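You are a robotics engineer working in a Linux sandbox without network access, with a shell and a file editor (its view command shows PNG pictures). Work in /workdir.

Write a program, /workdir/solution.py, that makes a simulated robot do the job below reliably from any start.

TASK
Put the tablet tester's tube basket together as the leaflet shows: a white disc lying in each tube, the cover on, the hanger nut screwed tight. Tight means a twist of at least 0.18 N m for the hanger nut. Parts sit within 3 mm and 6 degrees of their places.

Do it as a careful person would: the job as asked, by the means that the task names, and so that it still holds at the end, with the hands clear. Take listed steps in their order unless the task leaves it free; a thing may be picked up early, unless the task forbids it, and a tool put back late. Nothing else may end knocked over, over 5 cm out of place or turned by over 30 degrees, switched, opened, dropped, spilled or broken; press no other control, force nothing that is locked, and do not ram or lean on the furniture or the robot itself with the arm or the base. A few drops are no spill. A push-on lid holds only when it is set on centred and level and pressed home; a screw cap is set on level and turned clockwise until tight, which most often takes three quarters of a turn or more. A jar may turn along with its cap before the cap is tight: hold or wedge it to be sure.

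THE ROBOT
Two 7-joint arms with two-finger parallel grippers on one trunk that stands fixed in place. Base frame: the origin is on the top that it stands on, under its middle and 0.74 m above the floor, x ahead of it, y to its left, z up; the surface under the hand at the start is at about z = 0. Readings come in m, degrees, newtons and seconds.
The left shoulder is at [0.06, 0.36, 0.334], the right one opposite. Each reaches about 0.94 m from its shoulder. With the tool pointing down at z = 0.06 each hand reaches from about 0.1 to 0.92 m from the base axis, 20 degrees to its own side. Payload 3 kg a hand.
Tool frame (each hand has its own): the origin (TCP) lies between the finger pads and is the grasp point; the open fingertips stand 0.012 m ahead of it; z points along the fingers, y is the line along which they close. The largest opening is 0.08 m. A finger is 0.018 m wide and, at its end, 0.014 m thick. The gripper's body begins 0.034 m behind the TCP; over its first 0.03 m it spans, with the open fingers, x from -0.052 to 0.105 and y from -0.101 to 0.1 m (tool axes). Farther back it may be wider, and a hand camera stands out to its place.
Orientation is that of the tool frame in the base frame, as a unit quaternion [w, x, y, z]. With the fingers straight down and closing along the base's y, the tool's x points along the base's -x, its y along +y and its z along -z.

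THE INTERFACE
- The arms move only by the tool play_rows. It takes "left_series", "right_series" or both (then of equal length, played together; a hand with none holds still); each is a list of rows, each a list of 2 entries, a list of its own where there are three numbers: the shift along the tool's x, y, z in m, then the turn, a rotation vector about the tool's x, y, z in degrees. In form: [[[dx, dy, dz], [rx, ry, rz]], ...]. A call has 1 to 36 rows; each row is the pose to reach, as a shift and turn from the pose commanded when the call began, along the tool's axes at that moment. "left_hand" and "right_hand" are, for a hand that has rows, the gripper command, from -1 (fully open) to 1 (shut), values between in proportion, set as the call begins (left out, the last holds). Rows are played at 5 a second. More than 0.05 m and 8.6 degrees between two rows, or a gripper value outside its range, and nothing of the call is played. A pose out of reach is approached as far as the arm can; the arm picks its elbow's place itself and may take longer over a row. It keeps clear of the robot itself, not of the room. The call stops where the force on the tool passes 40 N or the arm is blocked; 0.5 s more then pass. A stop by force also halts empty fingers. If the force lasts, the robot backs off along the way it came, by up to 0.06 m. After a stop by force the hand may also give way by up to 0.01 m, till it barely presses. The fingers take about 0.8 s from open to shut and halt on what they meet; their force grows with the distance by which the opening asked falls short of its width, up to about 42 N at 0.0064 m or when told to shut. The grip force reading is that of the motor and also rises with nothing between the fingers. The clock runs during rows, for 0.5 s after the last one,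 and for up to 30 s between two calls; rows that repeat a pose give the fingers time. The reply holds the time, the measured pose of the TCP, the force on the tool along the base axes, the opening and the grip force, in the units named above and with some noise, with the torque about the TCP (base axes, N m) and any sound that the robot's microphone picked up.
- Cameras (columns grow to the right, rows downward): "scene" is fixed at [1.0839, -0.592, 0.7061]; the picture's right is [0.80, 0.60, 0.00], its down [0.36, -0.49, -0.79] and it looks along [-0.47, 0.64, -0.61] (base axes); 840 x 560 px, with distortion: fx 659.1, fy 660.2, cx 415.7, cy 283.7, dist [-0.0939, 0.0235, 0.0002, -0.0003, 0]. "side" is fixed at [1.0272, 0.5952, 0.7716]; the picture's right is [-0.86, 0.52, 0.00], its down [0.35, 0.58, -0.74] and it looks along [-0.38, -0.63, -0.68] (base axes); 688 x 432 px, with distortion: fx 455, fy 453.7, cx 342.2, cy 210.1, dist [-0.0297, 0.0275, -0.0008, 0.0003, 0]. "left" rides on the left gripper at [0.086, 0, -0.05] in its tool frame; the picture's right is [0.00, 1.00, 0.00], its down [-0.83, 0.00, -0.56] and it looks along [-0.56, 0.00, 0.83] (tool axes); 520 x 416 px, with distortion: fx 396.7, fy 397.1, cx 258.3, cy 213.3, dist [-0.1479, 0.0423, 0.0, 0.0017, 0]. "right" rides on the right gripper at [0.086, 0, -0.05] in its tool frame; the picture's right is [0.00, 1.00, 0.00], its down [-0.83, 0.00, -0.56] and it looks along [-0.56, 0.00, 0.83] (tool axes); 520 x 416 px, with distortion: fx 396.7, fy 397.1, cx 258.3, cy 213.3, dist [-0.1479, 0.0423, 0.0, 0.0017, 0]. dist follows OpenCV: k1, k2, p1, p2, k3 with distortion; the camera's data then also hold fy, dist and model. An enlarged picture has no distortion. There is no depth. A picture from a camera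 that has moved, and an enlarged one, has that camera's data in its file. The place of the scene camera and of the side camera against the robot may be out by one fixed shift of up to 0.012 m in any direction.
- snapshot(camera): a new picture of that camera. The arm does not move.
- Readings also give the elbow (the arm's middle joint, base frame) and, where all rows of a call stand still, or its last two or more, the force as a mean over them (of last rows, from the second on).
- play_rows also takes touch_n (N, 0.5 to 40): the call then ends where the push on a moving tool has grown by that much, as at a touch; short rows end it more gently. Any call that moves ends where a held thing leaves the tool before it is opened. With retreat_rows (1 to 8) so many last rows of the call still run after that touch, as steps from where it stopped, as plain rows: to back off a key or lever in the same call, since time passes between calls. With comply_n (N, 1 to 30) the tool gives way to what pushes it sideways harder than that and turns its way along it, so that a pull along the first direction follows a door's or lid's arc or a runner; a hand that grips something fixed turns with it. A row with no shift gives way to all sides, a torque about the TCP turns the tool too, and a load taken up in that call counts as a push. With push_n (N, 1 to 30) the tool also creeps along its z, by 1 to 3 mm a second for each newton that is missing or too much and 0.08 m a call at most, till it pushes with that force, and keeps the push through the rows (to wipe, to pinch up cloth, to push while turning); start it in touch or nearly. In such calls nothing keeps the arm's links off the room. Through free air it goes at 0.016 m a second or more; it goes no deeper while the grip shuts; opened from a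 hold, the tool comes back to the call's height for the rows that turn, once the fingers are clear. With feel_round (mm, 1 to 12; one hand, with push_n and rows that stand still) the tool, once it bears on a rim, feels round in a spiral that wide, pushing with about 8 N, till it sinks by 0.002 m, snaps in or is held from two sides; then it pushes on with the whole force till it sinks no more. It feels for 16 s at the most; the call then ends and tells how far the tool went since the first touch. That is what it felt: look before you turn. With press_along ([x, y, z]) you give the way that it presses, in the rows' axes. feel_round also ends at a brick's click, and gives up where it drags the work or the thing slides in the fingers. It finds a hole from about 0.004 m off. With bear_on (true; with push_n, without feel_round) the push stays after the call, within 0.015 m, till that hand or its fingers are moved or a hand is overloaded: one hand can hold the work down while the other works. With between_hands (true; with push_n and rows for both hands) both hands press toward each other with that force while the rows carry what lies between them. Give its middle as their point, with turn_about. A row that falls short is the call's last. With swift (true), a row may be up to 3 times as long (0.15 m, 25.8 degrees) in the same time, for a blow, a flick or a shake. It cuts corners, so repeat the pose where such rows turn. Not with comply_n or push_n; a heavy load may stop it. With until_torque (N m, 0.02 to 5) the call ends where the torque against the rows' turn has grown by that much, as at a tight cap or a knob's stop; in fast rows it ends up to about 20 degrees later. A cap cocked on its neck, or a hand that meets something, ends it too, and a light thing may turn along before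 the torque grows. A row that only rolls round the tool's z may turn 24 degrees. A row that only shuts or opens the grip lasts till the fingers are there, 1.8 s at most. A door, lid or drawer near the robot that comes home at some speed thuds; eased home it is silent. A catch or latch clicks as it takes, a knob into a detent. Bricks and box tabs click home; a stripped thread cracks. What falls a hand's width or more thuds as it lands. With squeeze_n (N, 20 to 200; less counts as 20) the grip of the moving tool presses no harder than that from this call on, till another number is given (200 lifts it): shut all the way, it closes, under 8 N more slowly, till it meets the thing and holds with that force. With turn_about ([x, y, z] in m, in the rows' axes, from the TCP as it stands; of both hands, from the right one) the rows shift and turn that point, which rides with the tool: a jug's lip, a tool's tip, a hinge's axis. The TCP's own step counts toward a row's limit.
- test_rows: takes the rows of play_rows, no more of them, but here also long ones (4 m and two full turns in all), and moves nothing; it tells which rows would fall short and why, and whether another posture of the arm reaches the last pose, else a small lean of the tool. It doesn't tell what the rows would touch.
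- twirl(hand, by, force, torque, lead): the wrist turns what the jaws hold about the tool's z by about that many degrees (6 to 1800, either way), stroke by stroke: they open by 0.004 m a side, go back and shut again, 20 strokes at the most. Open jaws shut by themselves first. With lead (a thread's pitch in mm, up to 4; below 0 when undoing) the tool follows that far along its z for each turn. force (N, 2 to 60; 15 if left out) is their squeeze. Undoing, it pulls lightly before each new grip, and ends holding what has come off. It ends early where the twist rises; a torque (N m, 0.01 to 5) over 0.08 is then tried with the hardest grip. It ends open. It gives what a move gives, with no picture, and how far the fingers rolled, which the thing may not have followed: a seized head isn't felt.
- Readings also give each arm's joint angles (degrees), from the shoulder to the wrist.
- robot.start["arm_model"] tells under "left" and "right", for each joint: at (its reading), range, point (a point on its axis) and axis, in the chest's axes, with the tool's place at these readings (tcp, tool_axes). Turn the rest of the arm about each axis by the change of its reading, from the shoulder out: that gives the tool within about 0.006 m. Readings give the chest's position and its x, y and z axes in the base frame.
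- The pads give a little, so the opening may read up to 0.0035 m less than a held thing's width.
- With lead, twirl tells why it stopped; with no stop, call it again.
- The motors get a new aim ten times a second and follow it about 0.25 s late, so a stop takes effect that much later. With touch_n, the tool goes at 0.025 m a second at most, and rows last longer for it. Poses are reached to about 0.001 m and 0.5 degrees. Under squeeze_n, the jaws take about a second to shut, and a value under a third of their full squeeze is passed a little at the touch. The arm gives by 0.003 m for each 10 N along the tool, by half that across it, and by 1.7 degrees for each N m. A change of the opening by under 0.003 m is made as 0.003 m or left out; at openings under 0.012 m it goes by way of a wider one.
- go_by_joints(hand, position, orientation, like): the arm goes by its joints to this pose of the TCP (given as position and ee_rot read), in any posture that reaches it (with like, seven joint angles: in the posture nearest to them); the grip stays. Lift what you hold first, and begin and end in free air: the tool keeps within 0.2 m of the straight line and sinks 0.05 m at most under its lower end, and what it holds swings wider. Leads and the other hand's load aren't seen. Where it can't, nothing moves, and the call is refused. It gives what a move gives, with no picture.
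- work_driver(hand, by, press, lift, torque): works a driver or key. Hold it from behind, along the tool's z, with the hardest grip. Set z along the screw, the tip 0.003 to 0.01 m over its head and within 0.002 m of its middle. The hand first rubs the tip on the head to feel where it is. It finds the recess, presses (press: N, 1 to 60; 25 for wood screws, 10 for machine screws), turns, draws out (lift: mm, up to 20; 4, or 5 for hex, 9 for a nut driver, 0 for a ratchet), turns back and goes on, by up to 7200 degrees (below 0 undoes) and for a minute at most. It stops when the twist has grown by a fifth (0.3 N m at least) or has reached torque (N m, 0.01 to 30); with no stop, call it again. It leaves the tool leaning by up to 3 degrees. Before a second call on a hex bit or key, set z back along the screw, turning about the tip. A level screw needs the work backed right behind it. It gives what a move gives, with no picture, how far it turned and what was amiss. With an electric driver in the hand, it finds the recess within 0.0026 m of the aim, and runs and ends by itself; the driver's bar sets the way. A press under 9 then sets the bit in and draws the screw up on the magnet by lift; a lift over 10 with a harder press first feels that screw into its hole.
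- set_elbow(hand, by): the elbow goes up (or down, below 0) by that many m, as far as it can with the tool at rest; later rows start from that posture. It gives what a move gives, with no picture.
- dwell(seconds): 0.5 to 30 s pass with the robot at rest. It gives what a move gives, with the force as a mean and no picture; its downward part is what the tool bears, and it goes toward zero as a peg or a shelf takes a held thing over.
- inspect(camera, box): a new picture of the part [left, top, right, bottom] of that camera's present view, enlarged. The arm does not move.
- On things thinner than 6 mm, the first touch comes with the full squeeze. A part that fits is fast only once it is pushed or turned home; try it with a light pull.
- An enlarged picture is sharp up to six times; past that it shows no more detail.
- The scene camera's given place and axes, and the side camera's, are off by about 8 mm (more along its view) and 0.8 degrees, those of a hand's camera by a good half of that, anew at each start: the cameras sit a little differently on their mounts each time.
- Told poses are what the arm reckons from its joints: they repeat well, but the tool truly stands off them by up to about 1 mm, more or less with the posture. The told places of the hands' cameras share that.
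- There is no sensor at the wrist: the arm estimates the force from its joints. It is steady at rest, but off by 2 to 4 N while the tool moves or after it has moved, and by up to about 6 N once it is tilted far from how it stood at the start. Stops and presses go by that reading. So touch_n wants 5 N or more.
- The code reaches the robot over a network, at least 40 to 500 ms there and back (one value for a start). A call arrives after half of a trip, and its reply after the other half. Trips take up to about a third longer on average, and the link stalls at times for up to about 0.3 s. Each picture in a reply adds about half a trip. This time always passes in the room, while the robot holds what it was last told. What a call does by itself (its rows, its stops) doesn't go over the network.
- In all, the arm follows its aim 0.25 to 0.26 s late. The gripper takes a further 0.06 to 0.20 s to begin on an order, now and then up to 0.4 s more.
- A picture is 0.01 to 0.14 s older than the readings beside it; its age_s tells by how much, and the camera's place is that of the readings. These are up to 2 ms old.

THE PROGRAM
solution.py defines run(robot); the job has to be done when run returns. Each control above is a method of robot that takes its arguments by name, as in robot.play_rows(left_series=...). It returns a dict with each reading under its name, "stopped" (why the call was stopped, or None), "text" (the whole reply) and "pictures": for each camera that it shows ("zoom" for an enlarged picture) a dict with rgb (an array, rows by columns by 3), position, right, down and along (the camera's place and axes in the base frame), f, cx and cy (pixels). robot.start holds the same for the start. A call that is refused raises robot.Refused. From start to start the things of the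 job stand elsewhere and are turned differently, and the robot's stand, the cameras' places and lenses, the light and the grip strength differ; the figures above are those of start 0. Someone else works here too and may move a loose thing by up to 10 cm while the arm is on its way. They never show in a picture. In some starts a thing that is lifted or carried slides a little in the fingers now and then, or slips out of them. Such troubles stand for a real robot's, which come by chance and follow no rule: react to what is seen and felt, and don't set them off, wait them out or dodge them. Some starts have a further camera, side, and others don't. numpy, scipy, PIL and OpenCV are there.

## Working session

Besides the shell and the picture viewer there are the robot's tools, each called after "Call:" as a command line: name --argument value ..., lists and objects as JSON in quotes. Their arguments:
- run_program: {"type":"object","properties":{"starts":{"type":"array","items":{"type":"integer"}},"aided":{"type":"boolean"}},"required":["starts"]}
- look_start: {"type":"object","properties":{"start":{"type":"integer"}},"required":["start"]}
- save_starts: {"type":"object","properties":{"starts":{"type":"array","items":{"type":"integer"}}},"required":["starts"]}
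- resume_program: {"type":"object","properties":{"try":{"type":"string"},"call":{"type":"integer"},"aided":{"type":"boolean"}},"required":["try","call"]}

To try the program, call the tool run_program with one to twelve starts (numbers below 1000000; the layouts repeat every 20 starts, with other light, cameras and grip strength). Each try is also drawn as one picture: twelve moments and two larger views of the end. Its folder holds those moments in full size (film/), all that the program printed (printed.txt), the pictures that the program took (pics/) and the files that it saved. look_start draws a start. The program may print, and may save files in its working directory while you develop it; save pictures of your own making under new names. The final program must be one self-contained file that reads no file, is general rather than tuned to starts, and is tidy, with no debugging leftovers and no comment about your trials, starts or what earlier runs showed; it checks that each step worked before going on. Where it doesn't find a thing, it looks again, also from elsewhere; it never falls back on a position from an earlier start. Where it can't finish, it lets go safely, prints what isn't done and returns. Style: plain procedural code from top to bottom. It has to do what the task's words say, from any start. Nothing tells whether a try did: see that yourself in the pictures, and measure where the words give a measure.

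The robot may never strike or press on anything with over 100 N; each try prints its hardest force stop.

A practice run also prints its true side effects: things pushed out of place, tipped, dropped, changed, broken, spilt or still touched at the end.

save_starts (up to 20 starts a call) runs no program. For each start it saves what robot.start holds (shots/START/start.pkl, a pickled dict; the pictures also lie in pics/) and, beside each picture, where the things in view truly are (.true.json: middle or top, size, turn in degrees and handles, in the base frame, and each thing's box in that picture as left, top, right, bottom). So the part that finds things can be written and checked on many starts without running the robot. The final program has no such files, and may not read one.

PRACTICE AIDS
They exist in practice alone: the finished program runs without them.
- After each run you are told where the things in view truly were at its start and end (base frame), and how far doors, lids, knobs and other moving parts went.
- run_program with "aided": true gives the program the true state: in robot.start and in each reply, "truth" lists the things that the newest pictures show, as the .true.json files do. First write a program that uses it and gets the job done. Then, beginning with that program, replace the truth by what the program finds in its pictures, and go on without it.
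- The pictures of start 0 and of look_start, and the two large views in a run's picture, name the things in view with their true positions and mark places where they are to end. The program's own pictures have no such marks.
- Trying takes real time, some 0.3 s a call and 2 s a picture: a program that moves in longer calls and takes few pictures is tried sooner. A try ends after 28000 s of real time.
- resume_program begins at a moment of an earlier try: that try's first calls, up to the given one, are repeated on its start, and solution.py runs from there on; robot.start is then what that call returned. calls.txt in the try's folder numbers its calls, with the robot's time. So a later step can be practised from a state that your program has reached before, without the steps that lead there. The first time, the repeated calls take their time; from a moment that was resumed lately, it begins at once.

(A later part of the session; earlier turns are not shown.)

```bash
cd /workdir && cat src/40_arm.py src/50_look.py
```

```text
# ---------------------------------------------------------------- the arms: reach, room and moves

TIP = 12.0 * MM          # how far the fingertips stand ahead of the TCP
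TRAVEL = 0.145           # what travels at this height clears everything on the mat
FINGERS_DOWN = np.diag([-1.0, 1.0, -1.0])


def posture(yaw, pitch=0.0, roll=0.0):
    """The tool's orientation. A pitch above zero leans it so that the camera is on the upper side."""
    return Rotation.from_euler("ZYX", [yaw, pitch, roll], degrees=True).as_matrix() @ FINGERS_DOWN


def azimuth(hand, place):
    return bearing(place - S["arm"][hand]["point"][0])


def angles_of(hand, tool):
    """Yaw, pitch and roll of a tool pose, with the yaw counted the way that the wrist can turn."""
    yaw, pitch, roll = Rotation.from_matrix(tool[:3, :3] @ FINGERS_DOWN).as_euler("ZYX", degrees=True)
    middle = azimuth(hand, tool[:3, 3]) - 45.0 * SIDE[hand]
    return np.array([middle + wrap(yaw - middle), pitch, roll])


def arm_chain(hand, joints):
    """The tool's pose, and a point on each joint's axis with that axis, at these joint angles."""
    arm, moved, points, axes = S["arm"][hand], np.eye(4), [], []
    for point, axis, angle in zip(arm["point"], arm["axis"], np.radians(joints - arm["at"])):
        points.append(carry(moved, point))
        axes.append(moved[:3, :3] @ axis)
        step = cv2.Rodrigues(axis * angle)[0]
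        moved = moved @ frame(point - step @ point, step)
    return moved @ arm["tool"], np.array(points), np.array(axes)


def solve_arm(hand, tool):
    """Joint angles and joint places for a tool pose, or None where the arm would come near a limit."""
    swivel = -SIDE[hand] * azimuth(hand, tool[:3, 3])
    joints = np.array([swivel, 15.0, 0.0, 105.0, 0.0, 65.0, swivel + SIDE[hand] * angles_of(hand, tool)[0]])
    for _ in range(25):
        reached, points, axes = arm_chain(hand, joints)
        miss = np.r_[tool[:3, 3] - reached[:3, 3], 0.3 * cv2.Rodrigues(tool[:3, :3] @ reached[:3, :3].T)[0].ravel()]
        if norm(miss) < 1.0 * MM:
            low, high = [-120, -60, -90, 34, -100, 15, -195], [120, 85, 90, 160, 100, 160, 105]
            return (joints, points) if np.all((joints > low) & (joints < high)) else None
        change = np.c_[np.cross(axes, reached[:3, 3] - points), 0.3 * axes].T * [1, 1, 0.3, 1, 1, 1, 1]
        step = np.degrees(change.T @ np.linalg.solve(change @ change.T + 2e-4 * np.eye(6), miss))
        joints = joints + step * [1, 1, 0.3, 1, 1, 1, 1] * min(1.0, 25.0 / np.abs(step).max())
    return None


def block(xs, ys, zs, spacing):
    """Points on the faces of a box, all given in mm."""
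    lines = [np.linspace(a, b, int(np.ceil((b - a) / spacing)) + 1) for a, b in (xs, ys, zs)]
    points = np.stack(np.meshgrid(*lines), axis=-1).reshape(-1, 3)
    return points[((points == points.min(axis=0)) | (points == points.max(axis=0))).any(axis=1)] * MM


PAD = block((-9, 9), (0, 14), (-6, 12), 3.6)
FINGER = np.concatenate([block((-10, 10), (0, 14 + 0.65 * min(17, -6 - z)), (z, z), 5) for z in (-12, -18, -24, -30)])
PALM = np.concatenate(
    [block((-19, 19), (-101, 101), (-50, -34), 9), block((-31, 31), (-101, 101), (-105, -58), 13),
     block((-52, -28), (-18, 18), (-86, -49), 9), block((30, 85), (-12, 12), (-90, -72), 12),
     block((-13, 13), (-16, 16), (-13, 13), 9) @ turn([0, 1, 0], -34.0).T + np.array([96.5, 0, -67]) * MM]
    + [50 * MM * heading(20.0 * np.arange(18)) - z * UP for z in np.arange(0.11, 0.27, 0.02)])


def hand_points(opening):
    """Points on the hand in its tool frame, and the gap that each is to keep from other things."""
    finger = np.concatenate([PAD, FINGER]) + [0.0, opening / 2, 0.0]
    gaps = np.r_[np.full(len(PAD), 0.8 * MM), np.full(len(FINGER), 2.0 * MM)]
    return np.concatenate([finger, finger * [1, -1, 1], PALM]), np.r_[gaps, gaps, np.full(len(PALM), 5.0 * MM)]


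def part_points(kind):
    """Points on a part's surface, in its own frame."""
    radius, height = MODELS[kind]["radius"], MODELS[kind]["height"]
    rims = {"nut": [(radius, 0.0), (radius, 14 * MM), (9 * MM, 35 * MM), (2 * MM, height)],
            "plate": [(radius, 0.0), (radius, 6 * MM), (11 * MM, height)],
            "cover": [(radius, 0.0), (9 * MM, height)]}.get(kind, [(radius, z) for z in np.linspace(0, height, 5)])
    return np.concatenate([r * heading(15.0 * np.arange(24)) + z * UP for r, z in rims])


def bulk_of(kind):
    """Cylinders (radius, foot, top) that enclose a part."""
    radius, height = MODELS[kind]["radius"], MODELS[kind]["height"]
    return {"plate": [(radius, 0.0, 6 * MM), (11 * MM, 0.0, height)], "cover": [(radius, 0.0, 2 * MM), (9 * MM, 0.0, height)],
            "nut": [(radius, 0.0, 14 * MM), (9.5 * MM, 0.0, height)]}.get(kind, [(radius, 0.0, height)])


def obstacles(but=None, basket=True):
    """The cylinders (pose, radius, foot, top) to keep clear of: pegs, loose parts and the basket."""
    found = [(frame(peg), 10 * MM, 0.0, MAT_TOP + 11 * MM) for peg in S["pegs"]]
    found += [(part["pose"], *size) for part in S["parts"] if part is not but for size in bulk_of(part["kind"])]
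    if basket and "basket" in S:
        top = 100 * MM if has("cover") else 85 * MM if has("tube") else 70 * MM
        found += [(S["basket"], 48 * MM, 0.0, top), (S["basket"], 12 * MM, 0.0, 143 * MM if has("nut") else 109 * MM)]
    return found


def outside(*excess):
    """The distance from a solid, given how far points lie beyond each of its bounds."""
    excess = np.stack(excess)
    return np.linalg.norm(np.maximum(excess, 0.0), axis=0) + np.minimum(excess.max(axis=0), 0.0)


def room_at(points, cylinders, floor=True):
    """How far each point is from the table, the mat, the leaflet and the cylinders."""
    width, height, lean = LEAFLET
    board = carry(invert(S["leaflet"] @ frame([0, 0, 0], turn([0, 1, 0], -lean))), points)
    room = outside(board[:, 0] - 2 * MM, np.abs(board[:, 1]) - width / 2 - 5 * MM, board[:, 2] - height - 15 * MM)
    if floor:
        room = np.minimum(np.minimum(room, points[:, 2]), outside(beyond_mat(points), points[:, 2] - MAT_TOP))
    low, high = points.min(axis=0) - 0.13, points.max(axis=0) + 0.13
    for pose, radius, foot, top in cylinders:
        if np.all((pose[:3, 3] > low) & (pose[:3, 3] < high)):
            local = (points - pose[:3, 3]) @ pose[:3, :3]
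            height = np.abs(local[:, 2] - (foot + top) / 2) - (top - foot) / 2
            room = np.minimum(room, outside(np.hypot(local[:, 0], local[:, 1]) - radius, height))
    return room


def hand_room(tool, opening, cylinders):
    """The room that the pads have to spare, and the room that the rest of the hand has."""
    points, gaps = hand_points(opening)
    spare = room_at(carry(tool, points), cylinders) - gaps
    return float(spare[gaps < MM].min()), float(spare[gaps > MM].min())


def arm_fits(hand, tool):
    """Whether the arm reaches a tool pose, with its wrist and forearm clear of the things on the table."""
    solved = solve_arm(hand, tool)
    if solved is None:
        return False
    elbow, wrist = solved[1][3], solved[1][4]
    links = np.concatenate([np.linspace(elbow, wrist, 8), np.linspace(wrist, carry(tool, -0.207 * UP), 3)])
    return room_at(links, obstacles()).min() > 0.085


def path_between(hand, start, end, pace=1.0):
    """Poses along the straight way between two tool poses, easing in and out; pace 1 is the arm's usual speed."""
    a, b = angles_of(hand, start), angles_of(hand, end)
    count = int(max(1, np.ceil(max(norm(end[:3, 3] - start[:3, 3]) / 0.032, norm(b - a) / 6.0) / pace)))
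    shares = np.linspace(0.0, 1.0, count + 1)[1:]
    shares = 0.45 * shares + 0.55 * shares ** 2 * (3 - 2 * shares)
    return [frame(start[:3, 3] + s * (end[:3, 3] - start[:3, 3]), posture(*(a + s * (b - a)))) for s in shares]


def note(reading):
    """Keep a reply's readings."""
    S["now"] = reading
    for hand in HANDS:
        w, x, y, z = reading[hand + "_ee_rot"]
        S["tool"][hand] = frame(reading[hand + "_position"], Rotation.from_quat([x, y, z, w]).as_matrix())
    return reading


def opening_of(hand):
    return float(S["now"][hand + "_grip_width"])


def play(hand, poses, **options):
    """Play tool poses as rows. Gives the reason for a stop, or None.
    Rows count from the commanded pose, which isn't told, and the tool comes to rest a little off it each time. So the
    commanded pose is reckoned along, and drawn part of the way towards each reading."""
    while poses:
        count = len(poses) if len(poses) <= 36 else 28
        steps = [invert(S["aim"][hand]) @ pose for pose in poses[:count]]
        rows = [[step[:3, 3].tolist(), Rotation.from_matrix(step[:3, :3]).as_rotvec(degrees=True).tolist()]
                for step in steps]
        stopped = note(S["robot"].play_rows(**{hand + "_series": rows}, **options))["stopped"]
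        miss = difference(S["tool"][hand], poses[count - 1])
        arrived = not stopped and norm(miss[:3]) < 2.5 * MM and norm(miss[3:]) < 0.02
        S["aim"][hand] = nudged(poses[count - 1], 0.35 * miss) if arrived else S["tool"][hand]
        if stopped:
            log("stopped", hand, stopped[:90], S["now"][hand + "_ft_force"])  # dev
            return stopped
        poses = poses[count:]
    return None


def move(hand, *tools, pace=1.0, **options):
    """Go through these tool poses in straight lines, and come to rest at the last."""
    poses, start = [], S["aim"][hand]
    for tool in tools:
        poses += path_between(hand, start, tool, pace) + [tool]
        start = tool
    stopped = play(hand, poses, **options)
    miss = difference(S["tool"][hand], tools[-1])
    if stopped or norm(miss[:3]) > 6 * MM or norm(miss[3:]) > 0.05:
        raise Trouble(f"the {hand} arm did not arrive ({stopped or 'it fell short'})")


def lower(hand, tool, force=7.0):
    """Go slowly to a tool pose below, but no farther than the first touch. Gives how much higher the tool stays."""
    play(hand, path_between(hand, S["aim"][hand], tool, 0.3) + [tool], touch_n=force)
    return S["tool"][hand][2, 3] - tool[2, 3]


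def set_fingers(hand, opening, **options):
    command = float(np.clip(1.0 - opening / 0.04, -1.0, 1.0))
    play(hand, [S["aim"][hand]] * 2, **{hand + "_hand": command}, **options)


def moving_points(hand):
    """Points on the hand and on what it holds, in its tool frame."""
    points = hand_points(opening_of(hand))[0][::3]
    held = S["held"][hand]
    return points if held is None else np.concatenate([points, carry(held["in hand"], part_points(held["kind"]))])


def lifted(hand, tool, height):
    """The tool pose, raised until nothing of the hand or its load is lower than the height."""
    return shifted(tool, max(0.0, height - carry(tool, moving_points(hand))[:, 2].min()) * UP)


def route(hand, end):
    """Waypoints to a tool pose that lead up, across in free air and down, or None."""
    start, points = S["aim"][hand], moving_points(hand)
    for height, via_x in ((TRAVEL, None), (TRAVEL + 0.02, 0.53), (TRAVEL + 0.06, None), (0.24, 0.53), (0.32, 0.56)):
        up, over = lifted(hand, start, height), lifted(hand, end, height)
        ways = [up, over]
        if via_x:
            yaw, y = (angles_of(hand, up)[0] + angles_of(hand, over)[0]) / 2, (up[1, 3] + over[1, 3]) / 2
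            ways.insert(1, lifted(hand, frame([via_x, y, 0.0], posture(yaw)), height))
        across = [pose for a, b in zip(ways, ways[1:]) for pose in path_between(hand, a, b)]
        if (all(room_at(carry(pose, points), obstacles()).min() > 12 * MM for pose in across)
                and all(arm_fits(hand, pose) for pose in across[::-2])):
            ways = [start] + ways + [end]
            return [b for a, b in zip(ways, ways[1:]) if norm(difference(a, b)) > 1e-4] or [end]
    return None


def park(hand):
    """Take a hand out to its own side, clear of the work."""
    if S["tool"][hand][1, 3] * SIDE[hand] < 0.56 or S["tool"][hand][2, 3] < 0.28:
        travel(hand, frame([0.40, 0.60 * SIDE[hand], 0.32], posture(0.0)), alone=False)


def travel(hand, end, alone=True, **options):
    """Go to a tool pose by way of free air, with the other hand out of the way."""
    if alone:
        park(HANDS[hand == "left"])
    ways = route(hand, end)
    if ways is None:
        raise Trouble(f"the {hand} arm has no clear way")
    move(hand, *ways, pace=1.0 if S["held"][hand] is None else 0.8, **options)


# ---------------------------------------------------------------- looking

def snapshot(hand):
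    return keep(make_view(hand, S["robot"].snapshot(camera=hand)["pictures"][hand]))


def look_at(hand, points, margin=8 * MM):
    """An enlarged picture that takes in these points."""
    whole = dict(S["whole view"][hand], told=S["tool"][hand] @ S["mount"][hand])
    size = np.array(whole["rgb"].shape[1::-1], float)
    pixels, depth = project(whole, np.reshape(points, (-1, 3)))
    pad = (margin * whole["focal"][0] / depth)[:, None]
    low, high = np.clip((pixels - pad).min(axis=0), 0, size), np.clip((pixels + pad).max(axis=0), 0, size)
    half = size / 2 * np.clip(((high - low) / size).max(), 0.17, 1.0)
    middle = np.clip((low + high) / 2, half, size - half)
    reply = S["robot"].inspect(camera=hand, box=[int(edge) for edge in np.r_[middle - half, middle + half]])
    return keep(make_view(hand, reply["pictures"]["zoom"]))


def viewpoint(hand, place, yaw, pitch, distance, ahead=0.0):
    """The tool pose that has the place at a distance from the camera, so many degrees above the picture's middle."""
    camera = frame([0, 0, 0], posture(yaw, pitch)) @ S["mount"][hand]
    sight = turn(camera[:3, 0], ahead) @ camera[:3, 2]
    return frame(place - distance * sight - camera[:3, 3], posture(yaw, pitch))


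def clear_view(hand, tool, place, but=None):
    """Whether the hand can be at this pose and see the place from there."""
    eye = (tool @ S["mount"][hand])[:3, 3]
    sight = np.linspace(place + 0.025 * unit(eye - place), eye, 24)
    return (min(hand_room(tool, opening_of(hand), obstacles())) > 0.02 and arm_fits(hand, tool)
            and room_at(sight, obstacles(but, basket=but is not None), floor=False).min() > 8 * MM)


def views_round(hand, place, points, count, but=None, distance=0.24):
    """Enlarged pictures of the points from as many sides, well apart."""
    views, sights = [], []
    for _ in range(count):
        options = []
        for yaw in range(-180, 180, 20):
            for pitch in (0.0, 15.0, 30.0):
                tool = lifted(hand, viewpoint(hand, place, yaw, pitch, distance, 4.0), TRAVEL)
                sight = (tool @ S["mount"][hand])[:3, 3] - place
                apart = min([angle_between(sight, other) for other in sights] + [38.0])
                effort = abs(angles_of(hand, tool)[0] - angles_of(hand, S["tool"][hand])[0])
                options.append((effort / 12 + pitch / 5 - apart, tool, sight))
        options.sort(key=lambda option: option[0])
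        tool, sight = next(((tool, sight) for _, tool, sight in options if clear_view(hand, tool, place, but)), (None, None))
        if tool is None:
            raise Trouble(f"the {hand} hand finds nowhere to look from")
        travel(hand, tool)
        views.append(look_at(hand, points))
        sights.append(sight)
    return views


def survey_views(shift):
    """Pictures of the whole table from above, by each hand on its own side."""
    views = []
    for hand in sorted(HANDS, key=lambda hand: S["tool"][hand][1, 3] * SIDE[hand]):
        for x, y, pitch in ((0.43, 0.07, 34), (0.43, 0.23, 34), (0.43, 0.39, 34), (0.63, 0.39, 20), (0.62, 0.23, 20), (0.60, 0.07, 18)):
            eye = np.array([x + shift[0], (y + shift[1]) * SIDE[hand], 0.42])
            tool = frame(eye - posture(0.0, pitch) @ S["mount"][hand][:3, 3], posture(0.0, pitch))
            travel(hand, tool, **({} if S["held"][hand] else {hand + "_hand": -1.0}))
            views.append(snapshot(hand))
    return views


def calibrate(hand):
    """Learn how the hand's camera sits on its mount, from views of the base. Gives whether the base was there."""
    points = carry(S["basket"], np.r_[56 * MM * heading(45.0 * np.arange(8)), [0.115 * UP]])
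    middle = carry(S["basket"], 0.03 * UP)
    views = views_round(hand, middle, points, 4, distance=0.27)
    for yaw, pitch in ((0.0, 30.0), (0.0, 15.0)):
        tool = viewpoint(hand, middle, yaw, pitch, 0.38, -6.0)
        if clear_view(hand, tool, middle):
            travel(hand, tool)
            views.append(look_at(hand, points))
            break
    results, before = [], S["mount error"][hand]
    for spin in (0.0, 60.0):
        pose = resting("base", S["basket"][:3, 3]) @ frame([0, 0, 0], turn(UP, bearing(S["basket"][:3, 0]) + spin))
        S["mount error"][hand] = before
        pose, support = fit_mount(MODELS["base"], pose, views, 5 * MM, stiffness(0.02, 0.003, 0.15, 3.0))
        results.append((support, pose, S["mount error"][hand]))
    support, pose, error = max(results, key=lambda result: result[0])
    log("calibrate", hand, [r[0] for r in results], pose[:3, 3] * 1e3, bearing(pose[:3, 0]), difference(error, np.eye(4)) * [1e3, 1e3, 1e3, 57.3, 57.3, 57.3])  # dev
    S["mount error"][hand] = error if support > 0.68 else before
    if support > 0.68:
        S["basket"] = pose
        S["calibrated"].add(hand)
    return support > 0.68
```

```bash
cd /workdir && cat src/60_handle.py
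```

```text
# ---------------------------------------------------------------- taking parts up and standing them upright

# The width that the fingers close on, the height of the top of that stretch, and how far down it they reach.
GRIPS = {kind: np.array(sizes) * MM for kind, sizes in dict(
    spacer=(16.0, 36.0, 12.0), plate=(22.0, 20.0, 8.5), tube=(25.8, 77.5, 7.0), disc=(20.7, 9.5, 5.5),
    cover=(18.0, 14.5, 9.0), nut=(23.6, 14.0, 12.0)).items()}
# The tilt at which a part may be let go and still comes to stand.
RIGHTS_ITSELF = {"tube": 1.0, "spacer": 6.0, "disc": 38.0, "nut": 26.0, "plate": 10.0, "cover": 10.0}
SQUEEZE = 25.0


def other_end_up(kind, pose):
    return pose @ frame(MODELS[kind]["height"] * UP, turn([1, 0, 0], 180.0))


def measure(hand, part):
    """Find a part's pose exactly, from two sides."""
    kind, model, middle = part["kind"], MODELS[part["kind"]], middle_of(part["kind"], part["pose"])
    views = views_round(hand, middle, carry(part["pose"], part_points(kind)), 2, but=part)
    poses = [part["pose"]]
    if kind == "plate":
        poses.append(part["pose"] @ frame([0, 0, 0], turn(UP, 60.0)))
    else:
        poses += resting_poses(kind, middle)
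    pose, support = best_fit(model, poses, views, 3.5 * MM, stiffness(5 * MM, 1.5 * MM, 8.0, 8.0), 0.45 * MM)
    if pose[2, 2] < 0 and kind in ("disc", "spacer", "tube"):
        pose = other_end_up(kind, pose)
    if tilt_of(pose) < 4.0 and abs(pose[2, 3] - ground(pose[:3, 3])) < 2.5 * MM:
        pose, support = fit(model, level(pose, ground(pose[:3, 3])), views, 1.0 * MM, stiffness(3 * MM, 0.6 * MM, 0.1, 3.0))
    log("measure", hand, kind, support, pose[:3, 3] * 1e3, "tilt", tilt_of(pose), "moved", (middle_of(kind, pose) - middle) * 1e3, against(kind, pose))  # dev
    if support < (0.45 if kind == "nut" else 0.6):
        S["mistaken"].append((kind, middle))
        raise Trouble(f"the {kind} is not where it was seen")
    part["pose"] = pose


def backed(tool, distance):
    return tool @ frame([0.0, 0.0, -distance])


def grip_room(hand, part, tool):
    """The opening with which the fingers can reach round a part here, and a score for the room left; or None."""
    cylinders = obstacles(but=part)
    for extra in (14 * MM, 8 * MM):
        opening = GRIPS[part["kind"]][0] + extra
        pads, rest = np.min([hand_room(backed(tool, back), opening, cylinders) for back in (0.0, 0.012, 0.03)], axis=0)
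        if min(pads, rest) > 0:
            hover = backed(tool, 0.03)
            reached = arm_fits(hand, tool) and arm_fits(hand, hover) and arm_fits(hand, lifted(hand, hover, TRAVEL + 0.07))
            return (opening, (min(pads, 3 * MM) * 3 + min(rest, 12 * MM) + extra / 2) / MM) if reached else None
    return None


def effort_to(hand, tool):
    """A small cost for turning the wrist far, or towards the end of its range."""
    yaw = angles_of(hand, tool)[0]
    middle = azimuth(hand, tool[:3, 3]) - 45.0 * SIDE[hand]
    return abs(yaw - angles_of(hand, S["tool"][hand])[0]) / 60 + (abs(yaw - middle) / 70) ** 2


def grip_from_above(hand, part):
    """The best grip along the part's axis, which serves to put it in its place: (tool pose, opening) or None."""
    _, top, depth = GRIPS[part["kind"]]
    pose, options = part["pose"], []
    if tilt_of(pose) > 20.0:
        return None
    for yaw in range(-180, 180, 15):
        tool = frame(carry(pose, (top - depth + TIP) * UP), swing(UP, pose[:3, 2]) @ posture(yaw))
        room = grip_room(hand, part, tool)
        if room:
            options.append((effort_to(hand, tool) - room[1], tool, room[0]))
    return min(options, key=lambda option: option[0])[1:] if options else None


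def set_down_pose(kind, in_hand, place, yaw, pitch, gap=0.0):
    """The tool pose at which a held part is over the place, with its lowest point so far above the mat."""
    turned = frame([0, 0, 0], posture(yaw, pitch)) @ in_hand
    lowest = carry(turned, part_points(kind))[:, 2].min()
    return frame(np.r_[place[:2] - middle_of(kind, turned)[:2], MAT_TOP + gap - lowest], posture(yaw, pitch))


def righting(kind, in_hand):
    """The pitch and the gap at which a part held from the side is best let go, and a cost for that; or None."""
    upright = -np.degrees(np.arctan2(-in_hand[0, 2], -in_hand[2, 2]))
    points, gaps = hand_points(GRIPS[kind][0] + 10 * MM)
    options = []
    for tilt in np.arange(0.0, RIGHTS_ITSELF[kind] + 0.1, 2.0):
        pitch = upright - np.sign(upright) * tilt
        heights = carry(set_down_pose(kind, in_hand, np.zeros(3), 0.0, pitch), points)[:, 2]
        gap = max(0.0, (MAT_TOP + gaps + 0.3 * MM - heights).max())
        if abs(pitch) < 66.0 and gap < (3 * MM if kind == "disc" else 0.5 * MM):
            options.append((tilt / RIGHTS_ITSELF[kind] * 10 + 2 * gap / MM + max(0.0, abs(pitch) - 45) / 4, pitch, gap))
    return min(options) if options else None


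def grips_from_the_side(hand, part):
    """Grips across a part that lies or leans, best first: (tool pose, opening, pose in hand, righting or None)."""
    kind, options = part["kind"], []
    poses = [part["pose"]] + ([] if kind == "nut" else [other_end_up(kind, part["pose"])])
    heights = {"tube": (0.066, 0.058), "spacer": (0.028,), "disc": (4.75 * MM,), "nut": (7 * MM,)}.get(kind, ())
    for pose in poses:
        for yaw in bearing(pose[:3, 2]) + np.array([0.0, 180.0]):
            for pitch in (-24, -16, -8, 0, 10, 20, 30, 38, 45):
                for height in heights:
                    for across, along in ((0, 4), (0, 7), (-4, 5), (4, 5), (-5, 8), (5, 8), (0, 9.5)):
                        spot = carry(pose, height * UP) - posture(yaw, pitch) @ [across * MM, 0.0, along * MM]
                        tool = frame(spot, posture(yaw, pitch))
                        in_hand = invert(tool) @ pose
                        room = grip_room(hand, part, tool) if in_hand[2, 2] < 0.2 else None
                        if room:
                            way = righting(kind, in_hand)
                            cost = (way[0] if way else 100 + abs(pitch)) + abs(across) / 2 + along / 2 - room[1] / 2
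                            options.append((cost + effort_to(hand, tool), (tool, room[0], in_hand, way)))
    return [grip for _, grip in sorted(options, key=lambda option: option[0])]


def free_places(hand, but):
    """Places on the mat with room all round, the handiest first."""
    pose, half = S["mat"]
    places = carry(pose, [[x, y, 0.0] for x in np.arange(0.04 - half[0], half[0] - 0.035, 0.025)
                          for y in np.arange(0.04 - half[1], half[1] - 0.035, 0.03)])
    low = room_at(places + 5 * MM * UP, obstacles(but), floor=False)
    high = room_at(places + 0.06 * UP, obstacles(but), floor=False)
    cost = (np.linalg.norm(places[:, :2] - [0.56, 0.22 * SIDE[hand]], axis=1) - 3 * np.minimum(low, 0.05)
            - 2 * np.minimum(high, 0.11))
    return [places[k] for k in np.argsort(cost) if low[k] > 0.028]


def plan_set_down(hand, part, in_hand, pitch, gap, then=lambda part: True):
    """A tool pose at which to let go of a part on a free place, or None. The part as it would be there has to
    satisfy the test."""
    kind, cylinders = part["kind"], obstacles(but=part)
    for place in free_places(hand, part)[:40]:
        tools = [set_down_pose(kind, in_hand, place, yaw, pitch, gap) for yaw in range(-180, 180, 20)]
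        for tool in sorted(tools, key=lambda tool: effort_to(hand, tool)):
            ways = (tool, backed(tool, 0.04), shifted(tool, 0.15 * UP))
            points = np.concatenate([carry(way, hand_points(GRIPS[kind][0] + 12 * MM)[0][::2]) for way in ways[:2]])
            if (room_at(points, cylinders, floor=False).min() > 12 * MM and all(arm_fits(hand, way) for way in ways)
                    and room_at(carry(tool @ in_hand, part_points(kind)), cylinders, floor=False).min() > 12 * MM
                    and then(dict(part, pose=tool @ in_hand))):
                return tool
    return None


def grips(hand):
    """Whether the fingers stand as wide as the part that they should hold."""
    return abs(opening_of(hand) - GRIPS[S["held"][hand]["kind"]][0] + 1.0 * MM) < 3.0 * MM


def check_grip(hand):
    if not grips(hand):
        raise Trouble(f"the {S['held'][hand]['kind']} is not in the fingers")


def close_on(hand, kind, pose):
    set_fingers(hand, 0.0, squeeze_n=SQUEEZE)
    in_hand = invert(S["tool"][hand]) @ pose
    in_hand[1, 3] -= middle_of(kind, in_hand)[1]
    S["held"][hand] = {"kind": kind, "in hand": in_hand, "as gripped": in_hand}
    log("gripped", opening_of(hand) * 1e3, S["now"][hand + "_finger_force"], "in hand", in_hand[:3, 3] * 1e3, in_hand[:3, 2])  # dev
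    check_grip(hand)


def take(hand, part, tool, opening):
    """Grip a part, after a last look from just above it, and lift it."""
    kind, pose = part["kind"], part["pose"]
    clear = TIP + 10 * MM - carry(invert(tool) @ pose, part_points(kind))[:, 2].min()
    back = float(np.clip(clear, 0.02, 0.045))
    travel(hand, backed(tool, back), **{hand + "_hand": 1.0 - opening / 0.04})
    view = look_at(hand, carry(pose, part_points(kind)))
    seen, support = fit(MODELS[kind], pose, [view], 2.5 * MM, stiffness(2 * MM, 0.3 * MM, 0.2, 1.0))
    shift = middle_of(kind, seen) - middle_of(kind, pose)
    log("take", hand, kind, support, "shift", shift * 1e3, "angles", angles_of(hand, tool), "open", opening * 1e3)  # dev
    if support < 0.4 or norm(shift) > 4 * MM:
        raise Trouble(f"the {kind} is no longer where it was")
    tool = shifted(tool, shift)
    if norm(shift) > 0.7 * MM:
        move(hand, backed(tool, back))
    move(hand, tool, pace=0.4, touch_n=8.0)
    S["parts"] = [other for other in S["parts"] if other is not part]
    close_on(hand, kind, seen)
    move(hand, shifted(S["aim"][hand], 0.03 * UP), pace=0.4)
    check_grip(hand)


def see_held(hand, view):
    """Find how the part now sits in the fingers. It may have slid along the pads, or swung between them."""
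    check_grip(hand)
    held, tool = S["held"][hand], view["tool"]
    kind, expected = held["kind"], tool @ held["as gripped"]
    axes = np.kron(np.eye(2), tool[:3, :3])
    prior = axes @ np.diag(np.r_[1.0 * MM, 0.7 * MM, 1.0 * MM, np.radians([0.7, 1.5, 1.0])] ** -2) @ axes.T
    pose, support = fit(MODELS[kind], expected, [view], 2.0 * MM, prior)
    if support < 0.65 or norm(difference(pose, expected)[:3]) > 2.0 * MM:
        pivot = frame(6 * MM * UP)
        slides = [pivot @ frame([x * MM, 0.0, z * MM], turn([0, 1, 0], swung)) @ invert(pivot)
                  for x in (-3, 0, 3) for z in (-2, 1, 4, 7) for swung in (0, -4, 4, -9, 9, -16, 16)]
        slid, backing = best_fit(MODELS[kind], [tool @ slide @ held["as gripped"] for slide in slides], [view],
                                 2.0 * MM, prior / 4, 0.35 * MM)
        log("slid?", kind, support, backing, (axes.T @ difference(slid, expected)) * [1e3, 1e3, 1e3, 57.3, 57.3, 57.3])  # dev
        if backing > support + 0.08:
            pose, support, held["as gripped"] = slid, backing, invert(tool) @ slid
    log("held", kind, support, "change", (axes.T @ difference(pose, expected)) * [1e3, 1e3, 1e3, 57.3, 57.3, 57.3])  # dev
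    if support < 0.4:
        raise Trouble(f"the {kind} can't be made out in the fingers")
    held["in hand"] = invert(tool) @ pose


def held_points(hand):
    held = S["held"][hand]
    return carry(S["tool"][hand] @ held["in hand"], part_points(held["kind"]))


def let_go(hand, extra=10 * MM):
    """Open the fingers and draw them back."""
    set_fingers(hand, opening_of(hand) + extra)
    S["held"][hand] = None
    move(hand, backed(S["aim"][hand], 0.035), pace=0.4)


def set_down(hand, tool, gap):
    """Put the held part on the mat at this tool pose. Gives the pose in which it was let go."""
    held = S["held"][hand]
    place, (yaw, pitch, _) = middle_of(held["kind"], tool @ held["in hand"]), angles_of(hand, tool)
    travel(hand, shifted(tool, 0.02 * UP))
    see_held(hand, look_at(hand, held_points(hand)))
    tool = set_down_pose(held["kind"], held["in hand"], place, yaw, pitch, gap)
    lower(hand, tool, 6.0)
    pose = S["tool"][hand] @ held["in hand"]
    let_go(hand)
    return pose


def stand_up(hand, part):
    """Stand a lying or leaning part on a free place of the mat; or, where the hand can't get at it the right way for
    that, lay it down where it can."""
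    kind = part["kind"]
    ways = grips_from_the_side(hand, part)
    for tool, opening, in_hand, way in [grip for grip in ways if grip[3]][:4] + [grip for grip in ways if not grip[3]][:2]:
        if way:
            pitch, gap, then = way[1], way[2], lambda there: True
        else:
            pitch, gap = angles_of(hand, tool)[1], 0.0
            then = lambda there: any(grip[3] for grip in grips_from_the_side(hand, there))
        S["parts"] = [other for other in S["parts"] if other is not part]
        down = plan_set_down(hand, part, in_hand, pitch, gap, then)
        S["parts"].append(part)
        if down is not None:
            log("stand up", hand, kind, len(ways), "way", way, "in hand", in_hand[:3, 3] * 1e3, "down", down[:3, 3] * 1e3, angles_of(hand, down))  # dev
            take(hand, part, tool, opening)
            pose = set_down(hand, down, gap)
            part["pose"] = resting(kind, middle_of(kind, pose)) if way else pose
            S["parts"].append(part)
            return True
    return False


def put_down(hand):
    """Get rid of what a hand holds: stand it on a free place of the mat."""
    held = S["held"][hand]
    part = dict(kind=held["kind"], support=1.0)
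    way = righting(held["kind"], held["in hand"])
    pitch, gap = way[1:] if way else (0.0, 0.0)
    tool = plan_set_down(hand, part, held["in hand"], pitch, gap)
    if tool is None:
        raise Trouble(f"there is nowhere to put the {held['kind']} down")
    S["parts"].append(dict(part, pose=set_down(hand, tool, gap)))


def hands_for(part):
    return HANDS if part["pose"][1, 3] > 0 else HANDS[::-1]


def within_grasp(part):
    """Whether a hand can get at a part as it lies."""
    if tilt_of(part["pose"]) <= 20.0:
        return any(grip_from_above(hand, part) for hand in hands_for(part))
    return any(grips_from_the_side(hand, part) for hand in hands_for(part))


def make_room(part):
    """Move away a neighbour that keeps the hands from a part."""
    distance = lambda other: norm(middle_of(other["kind"], other["pose"]) - middle_of(part["kind"], part["pose"]))
    neighbours = sorted([other for other in S["parts"] if other is not part and distance(other) < 0.14], key=distance)
    helpful, parts = [], S["parts"]
    for other in neighbours:
        S["parts"] = [one for one in parts if one is not other]
        helpful.append(within_grasp(part))
    S["parts"] = parts
    for _, other in sorted(zip(helpful, neighbours), key=lambda pair: not pair[0]):
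        if within_grasp(other):
            put_down(fetch(other))
            return
    raise Trouble(f"no hand can get at the {part['kind']}")


def fetch(part):
    """Get a part into a hand, gripped along its axis. Gives the hand."""
    for _ in range(5):
        measure(hands_for(part)[0], part)
        for hand in hands_for(part):
            grip = grip_from_above(hand, part)
            if grip:
                take(hand, part, *grip)
                return hand
        if tilt_of(part["pose"]) <= 20.0 or not any(stand_up(hand, part) for hand in hands_for(part)):
            make_room(part)
    raise Trouble(f"the {part['kind']} can't be taken up")
```

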